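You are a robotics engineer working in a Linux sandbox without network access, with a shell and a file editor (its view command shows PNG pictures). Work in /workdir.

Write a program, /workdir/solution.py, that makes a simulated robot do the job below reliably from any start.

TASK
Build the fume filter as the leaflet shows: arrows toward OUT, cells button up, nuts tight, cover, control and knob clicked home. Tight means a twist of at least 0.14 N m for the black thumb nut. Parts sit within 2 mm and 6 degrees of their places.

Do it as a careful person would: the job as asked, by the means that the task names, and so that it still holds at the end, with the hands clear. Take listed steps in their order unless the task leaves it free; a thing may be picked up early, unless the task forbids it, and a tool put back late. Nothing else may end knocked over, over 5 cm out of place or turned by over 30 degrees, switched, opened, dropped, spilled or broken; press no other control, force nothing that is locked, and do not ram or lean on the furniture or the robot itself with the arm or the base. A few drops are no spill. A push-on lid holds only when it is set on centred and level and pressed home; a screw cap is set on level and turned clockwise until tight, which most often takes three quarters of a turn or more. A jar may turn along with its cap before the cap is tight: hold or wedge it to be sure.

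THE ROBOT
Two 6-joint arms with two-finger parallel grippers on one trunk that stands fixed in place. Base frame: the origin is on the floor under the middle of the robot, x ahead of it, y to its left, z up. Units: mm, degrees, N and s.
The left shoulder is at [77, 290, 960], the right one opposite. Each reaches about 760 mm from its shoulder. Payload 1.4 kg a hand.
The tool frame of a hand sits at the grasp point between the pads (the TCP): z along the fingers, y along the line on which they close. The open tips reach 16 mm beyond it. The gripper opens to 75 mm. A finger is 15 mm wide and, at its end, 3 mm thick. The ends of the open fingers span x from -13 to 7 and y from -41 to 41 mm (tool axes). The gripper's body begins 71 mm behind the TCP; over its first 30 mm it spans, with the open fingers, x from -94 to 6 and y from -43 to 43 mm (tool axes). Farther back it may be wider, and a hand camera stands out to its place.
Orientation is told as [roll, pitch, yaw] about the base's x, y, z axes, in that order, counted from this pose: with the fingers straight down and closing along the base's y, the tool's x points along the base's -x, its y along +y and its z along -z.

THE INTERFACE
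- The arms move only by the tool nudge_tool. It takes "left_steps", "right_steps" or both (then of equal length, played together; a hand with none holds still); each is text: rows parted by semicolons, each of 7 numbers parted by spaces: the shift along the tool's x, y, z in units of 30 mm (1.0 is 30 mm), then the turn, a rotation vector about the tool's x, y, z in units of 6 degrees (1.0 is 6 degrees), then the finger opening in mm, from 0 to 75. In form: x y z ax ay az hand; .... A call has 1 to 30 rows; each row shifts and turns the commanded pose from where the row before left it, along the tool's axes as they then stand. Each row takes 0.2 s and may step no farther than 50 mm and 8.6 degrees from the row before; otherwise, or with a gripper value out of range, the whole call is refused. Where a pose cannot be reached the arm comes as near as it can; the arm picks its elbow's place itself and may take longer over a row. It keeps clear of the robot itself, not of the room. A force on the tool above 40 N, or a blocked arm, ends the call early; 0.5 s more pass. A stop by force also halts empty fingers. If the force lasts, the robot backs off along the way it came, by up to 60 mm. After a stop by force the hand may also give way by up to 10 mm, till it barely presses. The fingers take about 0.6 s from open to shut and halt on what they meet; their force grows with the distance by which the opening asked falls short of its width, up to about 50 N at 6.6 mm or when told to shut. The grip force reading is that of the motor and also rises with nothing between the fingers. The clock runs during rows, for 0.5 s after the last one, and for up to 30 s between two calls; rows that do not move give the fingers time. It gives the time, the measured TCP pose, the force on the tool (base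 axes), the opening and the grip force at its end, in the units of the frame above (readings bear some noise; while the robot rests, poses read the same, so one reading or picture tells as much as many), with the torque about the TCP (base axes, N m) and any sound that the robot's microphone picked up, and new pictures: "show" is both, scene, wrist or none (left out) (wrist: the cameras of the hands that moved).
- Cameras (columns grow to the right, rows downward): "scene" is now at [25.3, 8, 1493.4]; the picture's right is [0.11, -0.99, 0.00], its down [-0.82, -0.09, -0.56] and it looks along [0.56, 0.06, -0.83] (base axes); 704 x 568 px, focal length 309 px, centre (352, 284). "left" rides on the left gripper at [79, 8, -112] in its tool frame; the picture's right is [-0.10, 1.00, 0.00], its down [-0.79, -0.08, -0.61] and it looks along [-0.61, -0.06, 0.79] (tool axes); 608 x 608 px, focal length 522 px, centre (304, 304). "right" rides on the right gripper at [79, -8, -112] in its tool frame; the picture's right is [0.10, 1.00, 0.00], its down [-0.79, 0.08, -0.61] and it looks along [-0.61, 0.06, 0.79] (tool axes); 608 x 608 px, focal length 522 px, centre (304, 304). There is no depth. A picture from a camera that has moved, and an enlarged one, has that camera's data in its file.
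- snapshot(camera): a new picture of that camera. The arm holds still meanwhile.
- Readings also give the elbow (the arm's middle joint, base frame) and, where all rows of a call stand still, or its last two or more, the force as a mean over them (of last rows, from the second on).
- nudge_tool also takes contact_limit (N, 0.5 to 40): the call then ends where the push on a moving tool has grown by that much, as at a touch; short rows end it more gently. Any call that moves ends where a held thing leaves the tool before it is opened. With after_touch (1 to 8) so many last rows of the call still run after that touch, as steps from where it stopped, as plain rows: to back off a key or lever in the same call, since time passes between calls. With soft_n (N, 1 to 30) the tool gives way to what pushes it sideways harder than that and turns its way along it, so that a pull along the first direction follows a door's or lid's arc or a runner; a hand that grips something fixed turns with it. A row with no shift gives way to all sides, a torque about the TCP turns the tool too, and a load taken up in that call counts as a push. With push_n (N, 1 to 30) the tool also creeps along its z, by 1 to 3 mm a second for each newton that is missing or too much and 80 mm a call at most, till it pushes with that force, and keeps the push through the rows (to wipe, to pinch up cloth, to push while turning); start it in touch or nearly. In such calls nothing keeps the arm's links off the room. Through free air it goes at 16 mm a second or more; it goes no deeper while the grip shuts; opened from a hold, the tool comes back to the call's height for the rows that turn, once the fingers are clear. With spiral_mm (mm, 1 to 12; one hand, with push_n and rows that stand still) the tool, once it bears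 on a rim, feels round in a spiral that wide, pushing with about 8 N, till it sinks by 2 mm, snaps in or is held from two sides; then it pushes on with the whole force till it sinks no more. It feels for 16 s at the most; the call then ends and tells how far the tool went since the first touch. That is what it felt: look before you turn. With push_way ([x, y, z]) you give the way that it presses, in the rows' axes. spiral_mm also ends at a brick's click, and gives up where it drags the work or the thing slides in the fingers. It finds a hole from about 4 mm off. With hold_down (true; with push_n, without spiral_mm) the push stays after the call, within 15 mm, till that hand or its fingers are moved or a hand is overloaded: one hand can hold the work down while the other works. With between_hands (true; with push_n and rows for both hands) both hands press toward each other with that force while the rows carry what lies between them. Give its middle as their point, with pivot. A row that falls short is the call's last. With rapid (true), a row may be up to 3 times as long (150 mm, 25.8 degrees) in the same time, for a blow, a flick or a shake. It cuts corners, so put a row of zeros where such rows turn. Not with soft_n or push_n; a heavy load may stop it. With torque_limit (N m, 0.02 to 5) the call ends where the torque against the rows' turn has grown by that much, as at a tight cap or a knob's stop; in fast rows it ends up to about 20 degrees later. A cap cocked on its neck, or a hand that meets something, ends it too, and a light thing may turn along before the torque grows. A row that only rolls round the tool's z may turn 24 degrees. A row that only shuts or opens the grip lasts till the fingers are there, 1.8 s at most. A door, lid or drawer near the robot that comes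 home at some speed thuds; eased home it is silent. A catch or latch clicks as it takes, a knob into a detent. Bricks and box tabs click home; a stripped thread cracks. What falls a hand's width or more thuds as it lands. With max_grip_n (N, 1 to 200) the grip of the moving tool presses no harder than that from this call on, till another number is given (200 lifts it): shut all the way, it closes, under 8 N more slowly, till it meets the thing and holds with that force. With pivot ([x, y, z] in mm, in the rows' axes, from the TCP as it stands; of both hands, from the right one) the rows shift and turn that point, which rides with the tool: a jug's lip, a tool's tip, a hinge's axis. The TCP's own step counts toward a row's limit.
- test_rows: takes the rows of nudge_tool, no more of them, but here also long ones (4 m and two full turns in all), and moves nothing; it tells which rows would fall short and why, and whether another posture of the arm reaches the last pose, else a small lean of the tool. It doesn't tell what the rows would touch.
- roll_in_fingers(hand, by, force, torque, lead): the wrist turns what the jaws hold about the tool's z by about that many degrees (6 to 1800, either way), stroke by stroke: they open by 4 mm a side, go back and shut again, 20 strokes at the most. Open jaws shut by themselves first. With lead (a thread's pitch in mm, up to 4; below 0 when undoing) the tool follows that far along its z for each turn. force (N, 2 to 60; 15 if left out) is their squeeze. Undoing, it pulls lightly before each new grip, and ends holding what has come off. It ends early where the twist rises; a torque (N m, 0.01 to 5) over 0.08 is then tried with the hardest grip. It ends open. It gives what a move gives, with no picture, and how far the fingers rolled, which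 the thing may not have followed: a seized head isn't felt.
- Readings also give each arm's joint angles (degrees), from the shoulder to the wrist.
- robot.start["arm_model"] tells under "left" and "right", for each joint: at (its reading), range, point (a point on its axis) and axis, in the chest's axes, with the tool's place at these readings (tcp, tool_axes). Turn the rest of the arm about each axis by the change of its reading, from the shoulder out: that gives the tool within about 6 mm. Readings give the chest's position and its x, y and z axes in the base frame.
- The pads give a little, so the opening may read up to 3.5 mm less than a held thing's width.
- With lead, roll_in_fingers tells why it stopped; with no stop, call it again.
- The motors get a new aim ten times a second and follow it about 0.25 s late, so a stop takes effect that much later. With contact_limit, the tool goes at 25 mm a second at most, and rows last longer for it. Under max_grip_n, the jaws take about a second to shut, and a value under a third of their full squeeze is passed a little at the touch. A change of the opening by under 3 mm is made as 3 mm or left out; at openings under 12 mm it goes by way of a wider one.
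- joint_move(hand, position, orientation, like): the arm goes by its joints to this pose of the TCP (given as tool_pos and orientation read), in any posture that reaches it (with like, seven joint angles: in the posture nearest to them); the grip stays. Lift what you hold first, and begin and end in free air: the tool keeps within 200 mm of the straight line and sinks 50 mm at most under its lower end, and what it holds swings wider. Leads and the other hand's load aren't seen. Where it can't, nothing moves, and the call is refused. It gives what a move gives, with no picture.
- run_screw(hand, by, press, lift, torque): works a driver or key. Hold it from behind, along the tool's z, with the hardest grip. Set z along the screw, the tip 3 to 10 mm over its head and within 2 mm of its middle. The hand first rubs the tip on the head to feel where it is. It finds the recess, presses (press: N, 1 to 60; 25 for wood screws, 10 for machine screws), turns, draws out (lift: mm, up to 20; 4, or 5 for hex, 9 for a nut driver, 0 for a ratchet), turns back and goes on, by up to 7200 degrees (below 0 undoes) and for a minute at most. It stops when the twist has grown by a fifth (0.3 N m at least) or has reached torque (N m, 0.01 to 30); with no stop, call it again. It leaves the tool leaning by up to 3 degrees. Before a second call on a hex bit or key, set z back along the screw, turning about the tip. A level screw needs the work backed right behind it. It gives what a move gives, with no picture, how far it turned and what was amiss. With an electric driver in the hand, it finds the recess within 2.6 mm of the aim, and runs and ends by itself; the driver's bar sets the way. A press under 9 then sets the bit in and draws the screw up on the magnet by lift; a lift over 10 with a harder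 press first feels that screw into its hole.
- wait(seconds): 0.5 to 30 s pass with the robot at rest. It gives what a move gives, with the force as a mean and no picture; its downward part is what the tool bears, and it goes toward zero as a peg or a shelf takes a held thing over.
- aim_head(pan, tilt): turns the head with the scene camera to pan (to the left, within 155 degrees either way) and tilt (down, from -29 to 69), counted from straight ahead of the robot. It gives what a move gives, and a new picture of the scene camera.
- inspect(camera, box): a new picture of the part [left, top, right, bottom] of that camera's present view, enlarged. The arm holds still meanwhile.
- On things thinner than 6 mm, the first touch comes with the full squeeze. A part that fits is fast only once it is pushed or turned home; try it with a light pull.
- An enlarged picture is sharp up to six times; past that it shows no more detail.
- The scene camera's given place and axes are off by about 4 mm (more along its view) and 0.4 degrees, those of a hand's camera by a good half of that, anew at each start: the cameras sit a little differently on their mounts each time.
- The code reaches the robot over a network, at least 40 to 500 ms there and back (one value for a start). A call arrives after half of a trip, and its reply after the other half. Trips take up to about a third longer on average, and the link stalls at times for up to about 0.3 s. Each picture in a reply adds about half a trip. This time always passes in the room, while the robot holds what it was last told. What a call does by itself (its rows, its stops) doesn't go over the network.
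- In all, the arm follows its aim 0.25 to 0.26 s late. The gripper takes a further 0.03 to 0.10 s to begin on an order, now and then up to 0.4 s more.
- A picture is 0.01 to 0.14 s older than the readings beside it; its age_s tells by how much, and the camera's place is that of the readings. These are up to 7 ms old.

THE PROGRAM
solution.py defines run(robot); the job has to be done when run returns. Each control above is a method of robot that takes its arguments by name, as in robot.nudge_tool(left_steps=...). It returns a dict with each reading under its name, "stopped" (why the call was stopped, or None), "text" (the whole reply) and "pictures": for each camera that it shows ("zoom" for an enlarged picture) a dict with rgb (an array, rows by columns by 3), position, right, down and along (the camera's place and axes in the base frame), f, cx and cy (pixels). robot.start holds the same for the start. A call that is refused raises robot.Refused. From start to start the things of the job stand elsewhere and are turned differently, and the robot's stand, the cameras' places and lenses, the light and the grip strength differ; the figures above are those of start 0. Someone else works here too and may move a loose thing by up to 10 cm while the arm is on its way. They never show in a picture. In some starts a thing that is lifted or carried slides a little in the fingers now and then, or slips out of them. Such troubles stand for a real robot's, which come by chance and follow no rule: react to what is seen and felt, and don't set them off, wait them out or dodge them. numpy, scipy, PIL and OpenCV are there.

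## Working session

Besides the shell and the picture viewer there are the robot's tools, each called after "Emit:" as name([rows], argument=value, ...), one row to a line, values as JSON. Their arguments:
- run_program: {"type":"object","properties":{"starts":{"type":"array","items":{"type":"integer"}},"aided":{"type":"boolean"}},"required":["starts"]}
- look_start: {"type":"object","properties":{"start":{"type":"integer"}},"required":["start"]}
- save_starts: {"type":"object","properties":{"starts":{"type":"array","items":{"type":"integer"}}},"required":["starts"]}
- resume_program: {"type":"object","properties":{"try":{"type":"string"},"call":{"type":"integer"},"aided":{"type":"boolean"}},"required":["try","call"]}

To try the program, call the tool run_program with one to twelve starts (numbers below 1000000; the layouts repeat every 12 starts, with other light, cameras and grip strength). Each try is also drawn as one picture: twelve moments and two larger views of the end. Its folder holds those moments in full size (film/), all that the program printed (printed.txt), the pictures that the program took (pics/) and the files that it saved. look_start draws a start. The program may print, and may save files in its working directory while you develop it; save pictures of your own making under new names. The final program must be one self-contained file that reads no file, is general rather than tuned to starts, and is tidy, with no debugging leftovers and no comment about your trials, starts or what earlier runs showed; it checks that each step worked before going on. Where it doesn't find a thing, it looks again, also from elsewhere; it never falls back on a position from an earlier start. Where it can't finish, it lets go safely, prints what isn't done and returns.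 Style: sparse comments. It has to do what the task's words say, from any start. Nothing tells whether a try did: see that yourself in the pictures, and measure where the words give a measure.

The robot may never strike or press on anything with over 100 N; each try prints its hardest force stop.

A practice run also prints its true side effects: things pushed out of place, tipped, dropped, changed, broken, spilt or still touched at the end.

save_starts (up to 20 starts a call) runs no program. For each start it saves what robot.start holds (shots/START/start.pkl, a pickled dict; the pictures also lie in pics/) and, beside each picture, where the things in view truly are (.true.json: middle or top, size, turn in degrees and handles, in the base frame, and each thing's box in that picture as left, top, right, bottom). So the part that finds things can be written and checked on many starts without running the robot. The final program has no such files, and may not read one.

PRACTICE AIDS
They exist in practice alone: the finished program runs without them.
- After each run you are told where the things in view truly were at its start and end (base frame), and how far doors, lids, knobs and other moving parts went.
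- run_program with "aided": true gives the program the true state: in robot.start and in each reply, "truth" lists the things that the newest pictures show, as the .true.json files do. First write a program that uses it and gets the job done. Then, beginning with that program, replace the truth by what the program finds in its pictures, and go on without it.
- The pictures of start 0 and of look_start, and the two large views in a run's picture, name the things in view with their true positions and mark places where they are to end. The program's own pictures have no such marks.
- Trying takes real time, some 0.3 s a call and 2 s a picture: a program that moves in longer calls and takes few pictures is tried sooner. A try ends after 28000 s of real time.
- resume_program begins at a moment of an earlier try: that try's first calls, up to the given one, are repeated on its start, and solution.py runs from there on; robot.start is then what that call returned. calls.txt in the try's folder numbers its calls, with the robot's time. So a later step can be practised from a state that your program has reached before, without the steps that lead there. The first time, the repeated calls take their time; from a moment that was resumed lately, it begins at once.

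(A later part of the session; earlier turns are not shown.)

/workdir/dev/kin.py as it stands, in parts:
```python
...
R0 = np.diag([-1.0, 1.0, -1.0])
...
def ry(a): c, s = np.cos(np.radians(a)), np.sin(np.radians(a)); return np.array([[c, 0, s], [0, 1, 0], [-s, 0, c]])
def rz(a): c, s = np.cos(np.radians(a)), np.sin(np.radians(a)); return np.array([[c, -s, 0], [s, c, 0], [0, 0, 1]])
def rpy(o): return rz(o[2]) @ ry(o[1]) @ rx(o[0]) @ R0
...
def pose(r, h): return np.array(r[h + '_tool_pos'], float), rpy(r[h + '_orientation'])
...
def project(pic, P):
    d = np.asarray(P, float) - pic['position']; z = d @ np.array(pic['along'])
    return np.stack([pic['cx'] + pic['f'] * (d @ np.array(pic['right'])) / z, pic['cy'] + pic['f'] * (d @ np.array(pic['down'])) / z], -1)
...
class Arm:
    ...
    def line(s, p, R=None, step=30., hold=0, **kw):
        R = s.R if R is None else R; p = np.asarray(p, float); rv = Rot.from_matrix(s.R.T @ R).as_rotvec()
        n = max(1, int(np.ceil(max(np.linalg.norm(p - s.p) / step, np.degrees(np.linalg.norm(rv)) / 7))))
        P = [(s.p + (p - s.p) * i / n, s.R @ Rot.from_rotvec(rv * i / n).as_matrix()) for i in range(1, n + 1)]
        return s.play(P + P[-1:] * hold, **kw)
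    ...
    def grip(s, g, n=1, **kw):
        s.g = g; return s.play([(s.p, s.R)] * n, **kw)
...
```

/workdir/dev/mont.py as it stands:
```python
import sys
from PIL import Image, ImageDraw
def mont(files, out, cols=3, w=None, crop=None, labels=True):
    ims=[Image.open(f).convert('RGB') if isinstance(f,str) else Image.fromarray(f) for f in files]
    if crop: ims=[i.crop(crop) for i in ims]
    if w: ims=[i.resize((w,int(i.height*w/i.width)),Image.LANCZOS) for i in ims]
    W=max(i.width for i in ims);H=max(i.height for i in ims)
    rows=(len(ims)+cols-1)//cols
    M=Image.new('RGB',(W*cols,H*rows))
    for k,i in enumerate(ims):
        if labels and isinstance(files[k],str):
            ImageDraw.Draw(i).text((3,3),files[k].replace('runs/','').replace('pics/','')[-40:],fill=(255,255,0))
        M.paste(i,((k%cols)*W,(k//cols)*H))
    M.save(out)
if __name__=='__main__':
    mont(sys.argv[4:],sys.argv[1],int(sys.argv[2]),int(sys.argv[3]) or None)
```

View /tmp/m.png

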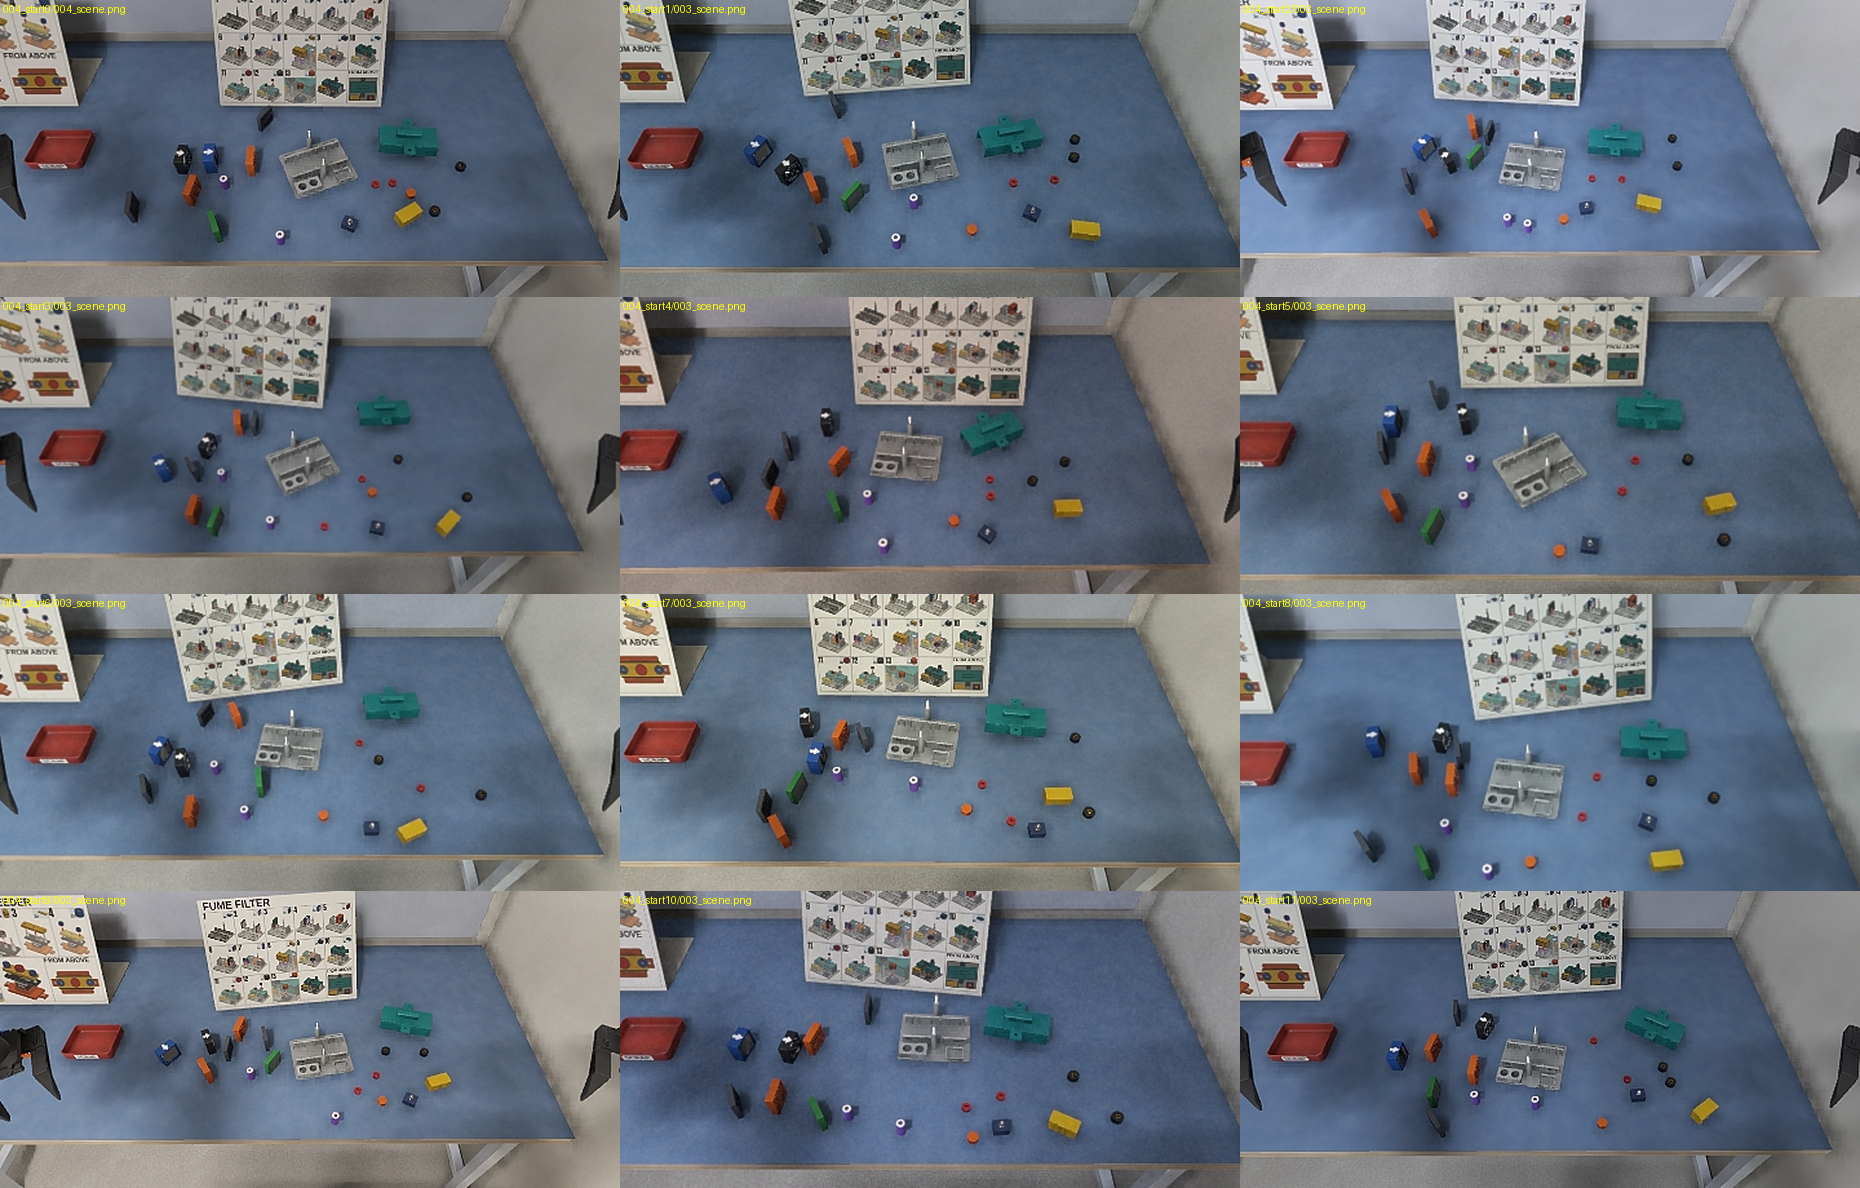

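```bash
cd /workdir; cat dev/kin.py > solution.py; cat >> solution.py <<'E'
def go(robot):
    L, Rr = Arm(robot,'left'), Arm(robot,'right')
    P=np.array([400,40,880.])
    L.go([330,250,960],rpy([0,0,0]))
    for g in (75,50,25,0):
        L.g=Rr.g=g; L.grip(g,5,show='wrist'); Rr.grip(g,5,show='wrist')
    Rr.g=75
    R=rz(45)@ry(-53)@R0; look=R@np.array([-0.61,0,0.79]); cam=P+[0,0,45]-look*270
    Rr.go(cam-R@np.array([79,-8,-112.])+[-20,-60,30],R); Rr.go(cam-R@np.array([79,-8,-112.]),R,hold=3)
    for yaw,g in ((-45,75),(45,75),(45,20),(-135,20),(-135,75)):
        L.g=g; L.go(P,rpy([0,0,yaw]),hold=5); robot.snapshot(camera='right')
E
```

```text
(no output)
```

Emit:
run_program(starts=[2], aided=true)

```text
start 2: the program ran to its end; ended at 37 s after 21 calls; force stops 0; side effects: none; picture: runs/013_start2/film.png
truly, at the start (base frame, mm): filter base middle [559.0, 47.0, 780.0], turned -99.0 degrees; filter grille middle [500.0, 342.0, 765.0], turned -66.0 degrees; dust filter middle [570.0, 190.0, 765.0], turned -121.0 degrees; pleated filter middle [601.0, 322.0, 765.0], turned -121.0 degrees; carbon cartridge middle [391.0, 270.0, 765.0], turned -58.0 degrees; carbon cartridge middle [669.0, 209.0, 765.0], turned -75.0 degrees; filter fan middle [560.0, 258.0, 765.0], turned -56.0 degrees; filter grille middle [650.0, 163.0, 765.0], turned -103.0 degrees; filter hood middle [621.0, -162.0, 764.0], turned -96.0 degrees; damper ring middle [520.0, -99.0, 744.0], turned -92.0 degrees; battery cell middle [386.0, 54.0, 758.0], turned -75.0 degrees; damper ring middle [517.0, -172.0, 744.0], turned -114.0 degrees; battery cell middle [401.0, 99.0, 758.0], turned -72.0 degrees; black thumb nut middle [643.0, -320.0, 747.0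], turned -113.0 degrees; black thumb nut middle [553.0, -314.0, 747.0], turned -124.0 degrees; cell cover middle [444.0, -223.0, 752.0], turned -106.0 degrees
truly, at the end (base frame, mm): filter base middle [559.0, 47.0, 780.0], turned -99.0 degrees; filter grille middle [500.0, 342.0, 765.0], turned -66.0 degrees; dust filter middle [570.0, 190.0, 765.0], turned -121.0 degrees; pleated filter middle [601.0, 322.0, 765.0], turned -121.0 degrees; carbon cartridge middle [391.0, 270.0, 765.0], turned -58.0 degrees; carbon cartridge middle [669.0, 209.0, 765.0], turned -75.0 degrees; filter fan middle [560.0, 258.0, 765.0], turned -56.0 degrees; filter grille middle [650.0, 163.0, 765.0], turned -103.0 degrees; filter hood middle [621.0, -162.0, 764.0], turned -96.0 degrees; damper ring middle [520.0, -99.0, 744.0], turned -92.0 degrees; battery cell middle [386.0, 54.0, 758.0], turned -75.0 degrees; battery cell middle [401.0, 99.0, 758.0], turned -72.0 degrees; black thumb nut middle [643.0, -320.0, 747.0], turned -113.0 degrees; black thumb nut middle [553.0, -314.0, 747.0], turned -124.0 degrees
```

```bash
cd /workdir; d=$(ls -d runs/* | tail -1); z=($d/pics/0[0-9][0-9]_right.png); echo ${z[@]}; python - <<E
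import sys,glob,cv2,numpy as np; sys.path.insert(0,'dev')
from mont import mont
F=sorted(glob.glob('$d/pics/*_right.png'))[-5:]+sorted(glob.glob('$d/pics/*_left.png'))[1:2]
g=lambda f:(255*(cv2.imread(f)[:,:,::-1]/255.)**0.6).astype(np.uint8)
mont([g(f) for f in F],'/tmp/m.png',3)
E
```

```text
runs/013_start2/pics/000_right.png runs/013_start2/pics/003_right.png runs/013_start2/pics/006_right.png runs/013_start2/pics/008_right.png runs/013_start2/pics/011_right.png runs/013_start2/pics/016_right.png runs/013_start2/pics/019_right.png runs/013_start2/pics/021_right.png runs/013_start2/pics/024_right.png runs/013_start2/pics/026_right.png
```

View /tmp/m.png

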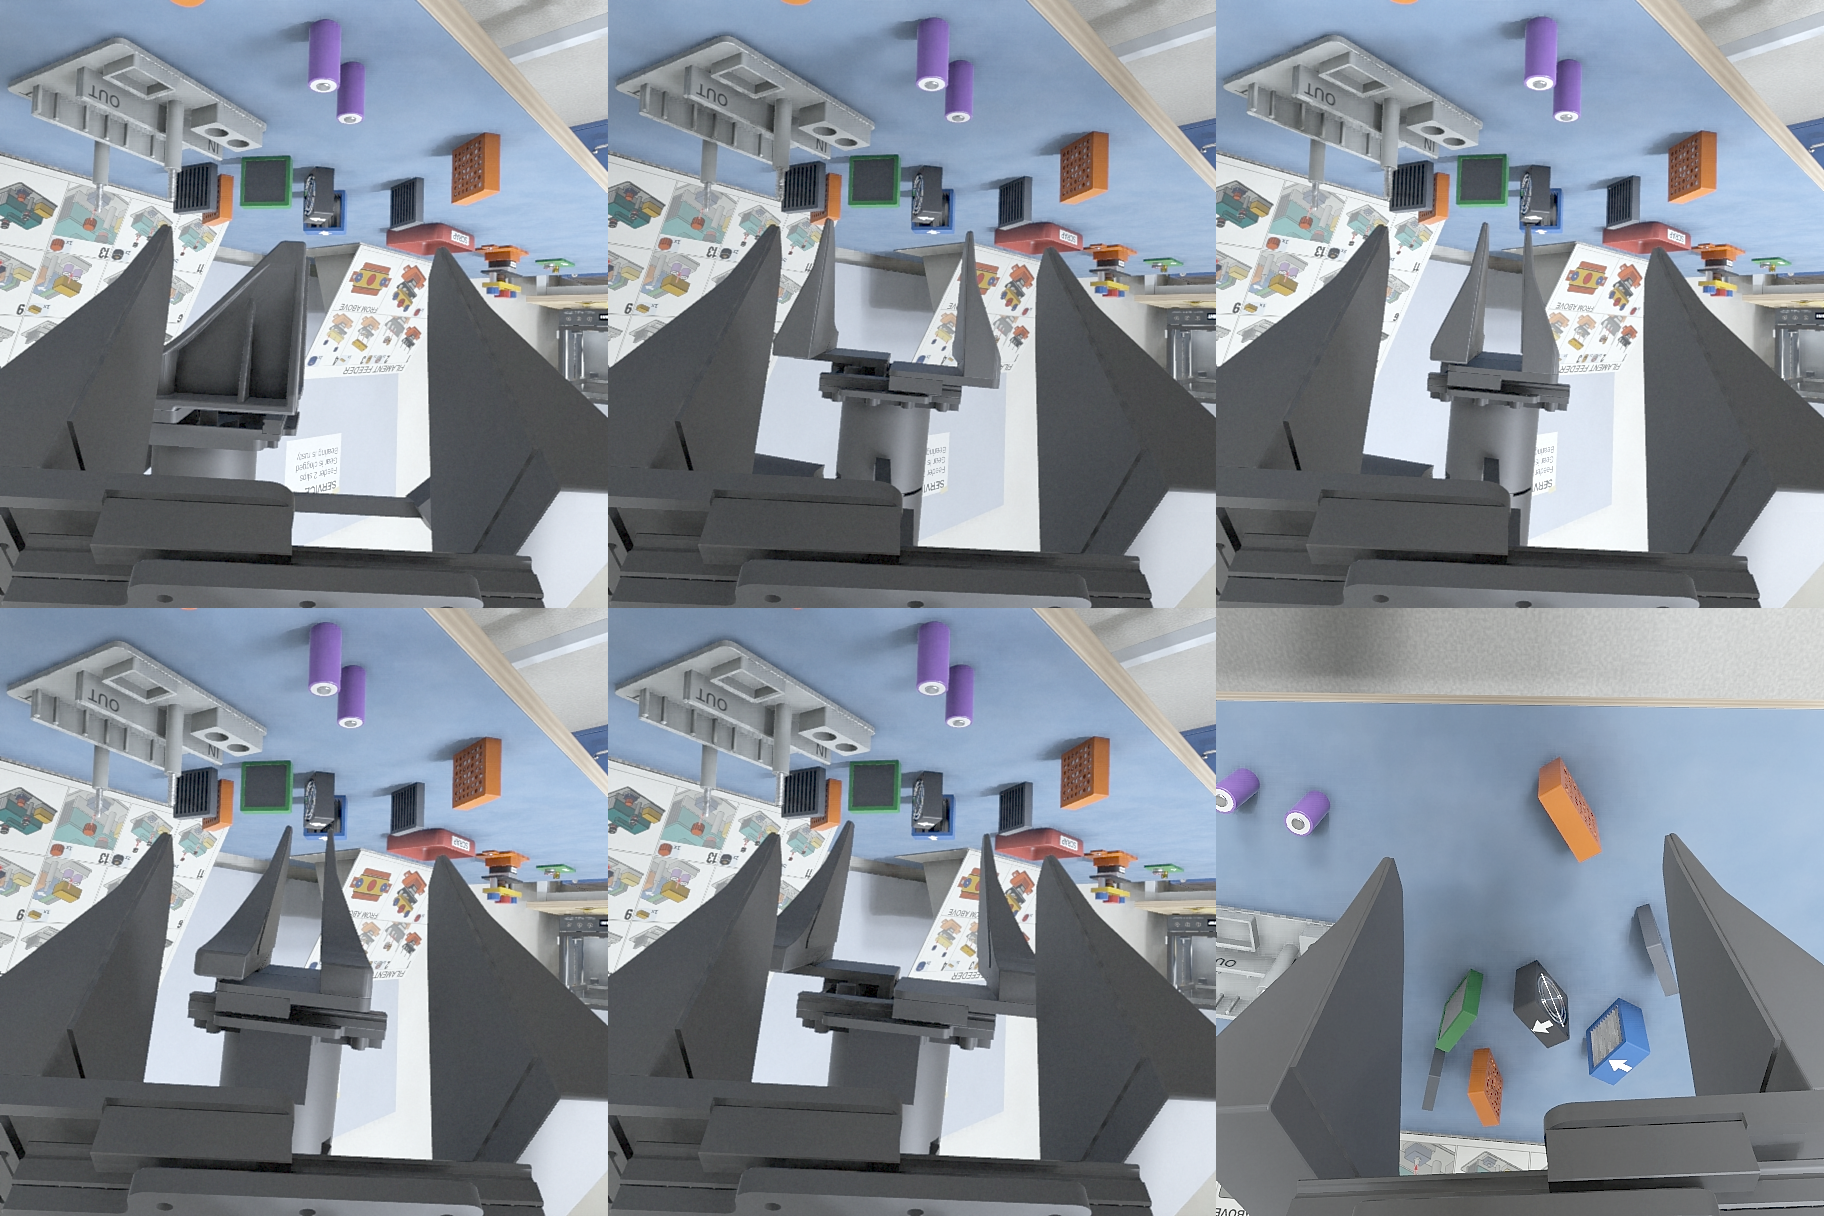

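```bash
cd /workdir; cat > /tmp/g.py <<'E'
import sys; sys.path.insert(0,'dev')
from kin import *
import cv2
L=pickle.load(open('runs/013_start2/log.pkl','rb'))
out=[]
for i,x in enumerate(L):
    if x[0]=='snapshot':
        pic=x[2]['pictures']['right']; p,R=pose(L[i-1][2],'left'); g=L[i-1][2]['left_opening']
        k=len(out)
        if k>2: break
        im=(255*(pic['rgb']/255.)**0.6).astype(np.uint8)[:,:,::-1]; z=3
        im=cv2.resize(im,None,fx=z,fy=z,interpolation=cv2.INTER_CUBIC)
        e=R.T@(np.array(pic['position'])-p); print(e)
        pr=lambda X:tuple((project(pic,p+R@np.array(X,float))*z).astype(int).tolist())
        if k==0:
            y=np.sign(e[1])*(g/2+3)
            for a in range(-90,21,10): cv2.line(im,pr([a,y,20]),pr([a,y,-120]),(0,255,255) if a==0 else (0,0,255),1)
            for a in range(-120,21,10): cv2.line(im,pr([-90,y,a]),pr([20,y,a]),(0,255,255) if a==0 else (0,0,255),1)
        else:
            for a in range(-70,71,10): cv2.line(im,pr([0,a,20]),pr([0,a,-120]),(0,255,255) if a==0 else (0,0,255),1)
            for a in range(-120,21,10): cv2.line(im,pr([0,-70,a]),pr([0,70,a]),(0,255,255) if a==0 else (0,0,255),1)
        out.append(im[570:1500,400:1220][::-1,::-1])
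cv2.imwrite('/tmp/m.png',np.hstack(out[:2]))
E
python /tmp/g.py
```

```text
[  -2.17980744 -277.2646485   -33.49840494]
[276.93682868  -6.96591223 -45.30031992]
[276.49563896  -4.41663547 -45.60082198]
```

View /tmp/m.png

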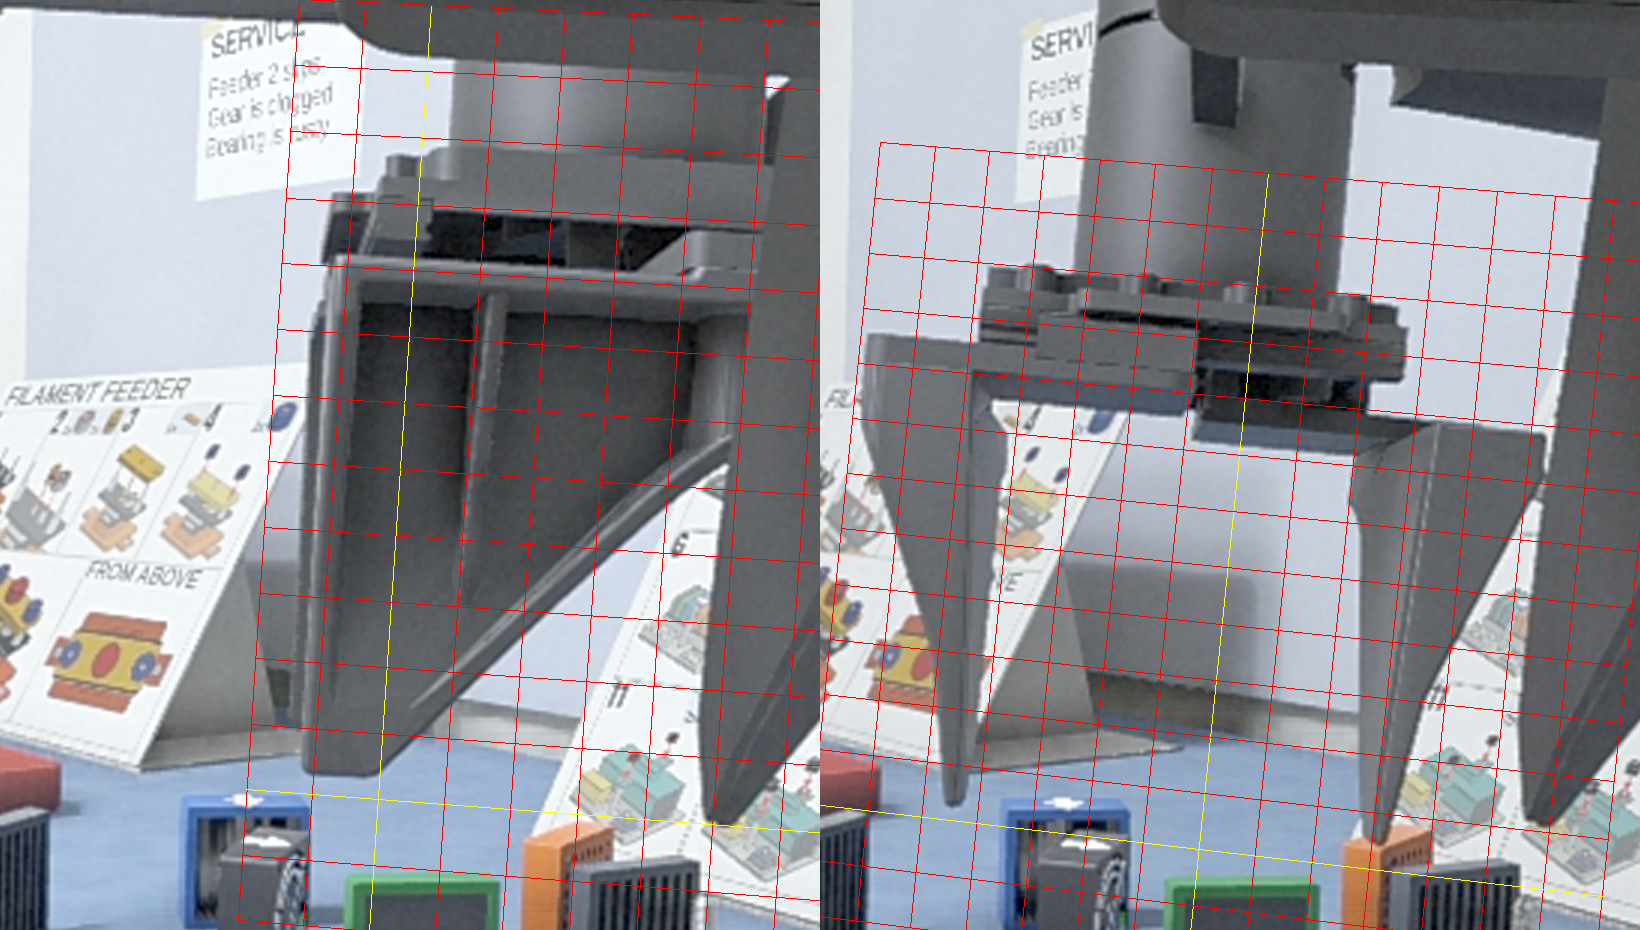

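```bash
cd /workdir
cat dev/ba_base.py dev/ba_base2.py; ls /tmp/*.pkl
```

```text
from ba import *; from mont import mont
G=[];par=dict(BASE);m=base(par)
for s in range(12):
    t=json.load(open(f'/workdir/runs/004_start{s}/truth.json'))[0][0]
    g=group([loadpic(sorted(glob.glob(f'/workdir/runs/004_start{s}/pics/*_zoom.png'))[0])],t['centre'],t['yaw']);g['stiff']=100
    print(s,rough(m,g,30));G.append(g)
L=pickle.load(open('/workdir/runs/008_start8/log.pkl','rb'))
for i,l in enumerate(L[1:45],1):
    for h in SIDE:
        if h in l[2]['pictures']:
            g=group([l[2]['pictures'][h],L[i+1][2]['pictures']['zoom'],L[i+2][2]['pictures']['zoom']],[502,67],-98)
            def mask(v,u):
                H,W=v.rgb.shape[:2];d=cv2.erode(cv2.GaussianBlur(v.im.max(2),(0,0),3),np.ones((3,3)))
                return d[np.clip(u[:,1],0,H-1).astype(int),np.clip(u[:,0],0,W-1).astype(int)]>55
            g['mask']=mask
            print(h,rough(m,g,60,3));vs=g['views'];g['views']=vs[:1];adjust(base,par,[g],[6,6,5,4,3,3,2,2,1.5,1.5]);g['views']=vs[1:];G.append(g)
adjust(base,par,G,[4,3,3,2,2,2])
sd=adjust(base,par,G,[3,3,2.5,2,2,2,1.5,1.5,1.5,1.2,1.2,1,1,1],list(par))
print({k:(round(v,2),round(s,2)) for (k,v),s in zip(par.items(),sd)});print([(round(g['w'],2),round(g['rms'],2)) for g in G])
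m=base(par);mont([overlay(m,G[i]) for i in(0,12,13,16,19,23)],'/tmp/m1.png',3,608)
pickle.dump((par,[{k:v for k,v in g.items() if k!='mask'} for g in G]),open('/tmp/base_ba.pkl','wb'))
from ba import *; from mont import mont
import ba
par,G=pickle.load(open('/tmp/base_ba.pkl','rb'))
dz=80-par['st']
for k in('pt','wh','ph','st','hh','kh'): par[k]+=dz
for g in G: g['p'][2]+=dz
def mask(v,u):
    H,W=v.rgb.shape[:2];d=cv2.erode(cv2.GaussianBlur(v.im.max(2),(0,0),3),np.ones((3,3)))
    return d[np.clip(u[:,1],0,H-1).astype(int),np.clip(u[:,0],0,W-1).astype(int)]>45
for g in G[12:]: g['mask']=mask
X=np.cumsum([0,13.6,15.6,27.6,18.6,18.6,23.6,13.6])-65.6
par.update({'r%d'%i:x for i,x in enumerate(X)});par.update(rw=3,rd=21,rh=24.5,pb=1.5,pw=150,pd=126,wt=26.5,wt2=28.9,wh2=26.6,kh2=11)
def model(p):
    m=M()
    m.rect(0,0,p['pw'],p['pd'],p['pt'],16,.06);m.rect(0,0,p['pw'],p['pd'],p['pb'],16,.06);m.box(0,0,p['pw'],p['pd'],0,p['pt'])
    for s in(1,-1):
        y=p['yc']+s*(p['wo']+p['wi'])/2;d=p['wo']-p['wi'];m.box(0,y,2*p['wl'],d,0,p['wh']);m.box(0,y,2*p['wl']-2,d-2,0,p['wh2'])
        for yy in(p['wo'],p['wi']): m.line((-p['wl'],p['yc']+s*yy,p['wh']),(p['wl'],p['yc']+s*yy,p['wh']),20,.03)
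        for yy in(p['wt'],p['wt2']): m.line((-p['wl'],p['yc']+s*yy,p['wh2']),(p['wl'],p['yc']+s*yy,p['wh2']),20,.03)
        for e in(1,-1):
            m.line((e*p['wl'],y-d/2,p['wh']),(e*p['wl'],y+d/2,p['wh']),1,.5)
        for i in range(8):
            y0,y1=p['yc']+s*p['rd'],p['yc']+s*p['wi'];m.box(p['r%d'%i],(y0+y1)/2,p['rw'],abs(y1-y0),0,p['rh'])
            for e in(1,-1): m.line((p['r%d'%i]+e*p['rw']/2,y0,p['rh']),(p['r%d'%i]+e*p['rw']/2,y1,p['rh']),2,.35)
            m.line((p['r%d'%i]-p['rw']/2,y0,p['rh']),(p['r%d'%i]+p['rw']/2,y0,p['rh']),1,.5)
        y=p['yc2']+s*p['py'];m.cyl(p['px'],y,0,p['ph'],p['pr'],12);m.cyl(p['px'],y,p['ph'],p['st']-1,p['sr'],8)
        m.circle(p['px'],y,p['ph'],p['pr']);m.circle(p['px'],y,p['st'],p['sr2'],12)
        m.circle(p['bcx']+s*p['bx'],p['bcy'],p['hh'],p['br'],28)
    m.box(p['hx'],p['hy'],p['hw'],p['hd'],0,p['hh']);m.rect(p['hx'],p['hy'],p['hw'],p['hd'],p['hh'],10)
    m.box(p['kx'],p['ky'],p['kw'],p['kd'],0,p['kh2']);m.rect(p['kx'],p['ky'],p['kw'],p['kd'],p['kh']);m.rect(p['kx'],p['ky'],p['kiw'],p['kid'],p['kh2'])
    return m
free=[k for k in par if k not in('st','pw','pd')]
sd=adjust(model,par,G,[2,2,2,1.5,1.5,1.5,1.2,1.2,1,1,1,.8,.8,.8],free)
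print({k:round(float(par[k]),2) for k in free})
m=model(par);mont([overlay(m,G[i],0,2)[y:y+600,x:x+800] for i,x,y in((12,0,300),(13,0,50),(16,400,100),(0,300,250))],'/tmp/m1.png',2)
/tmp/base_ba.pkl
```

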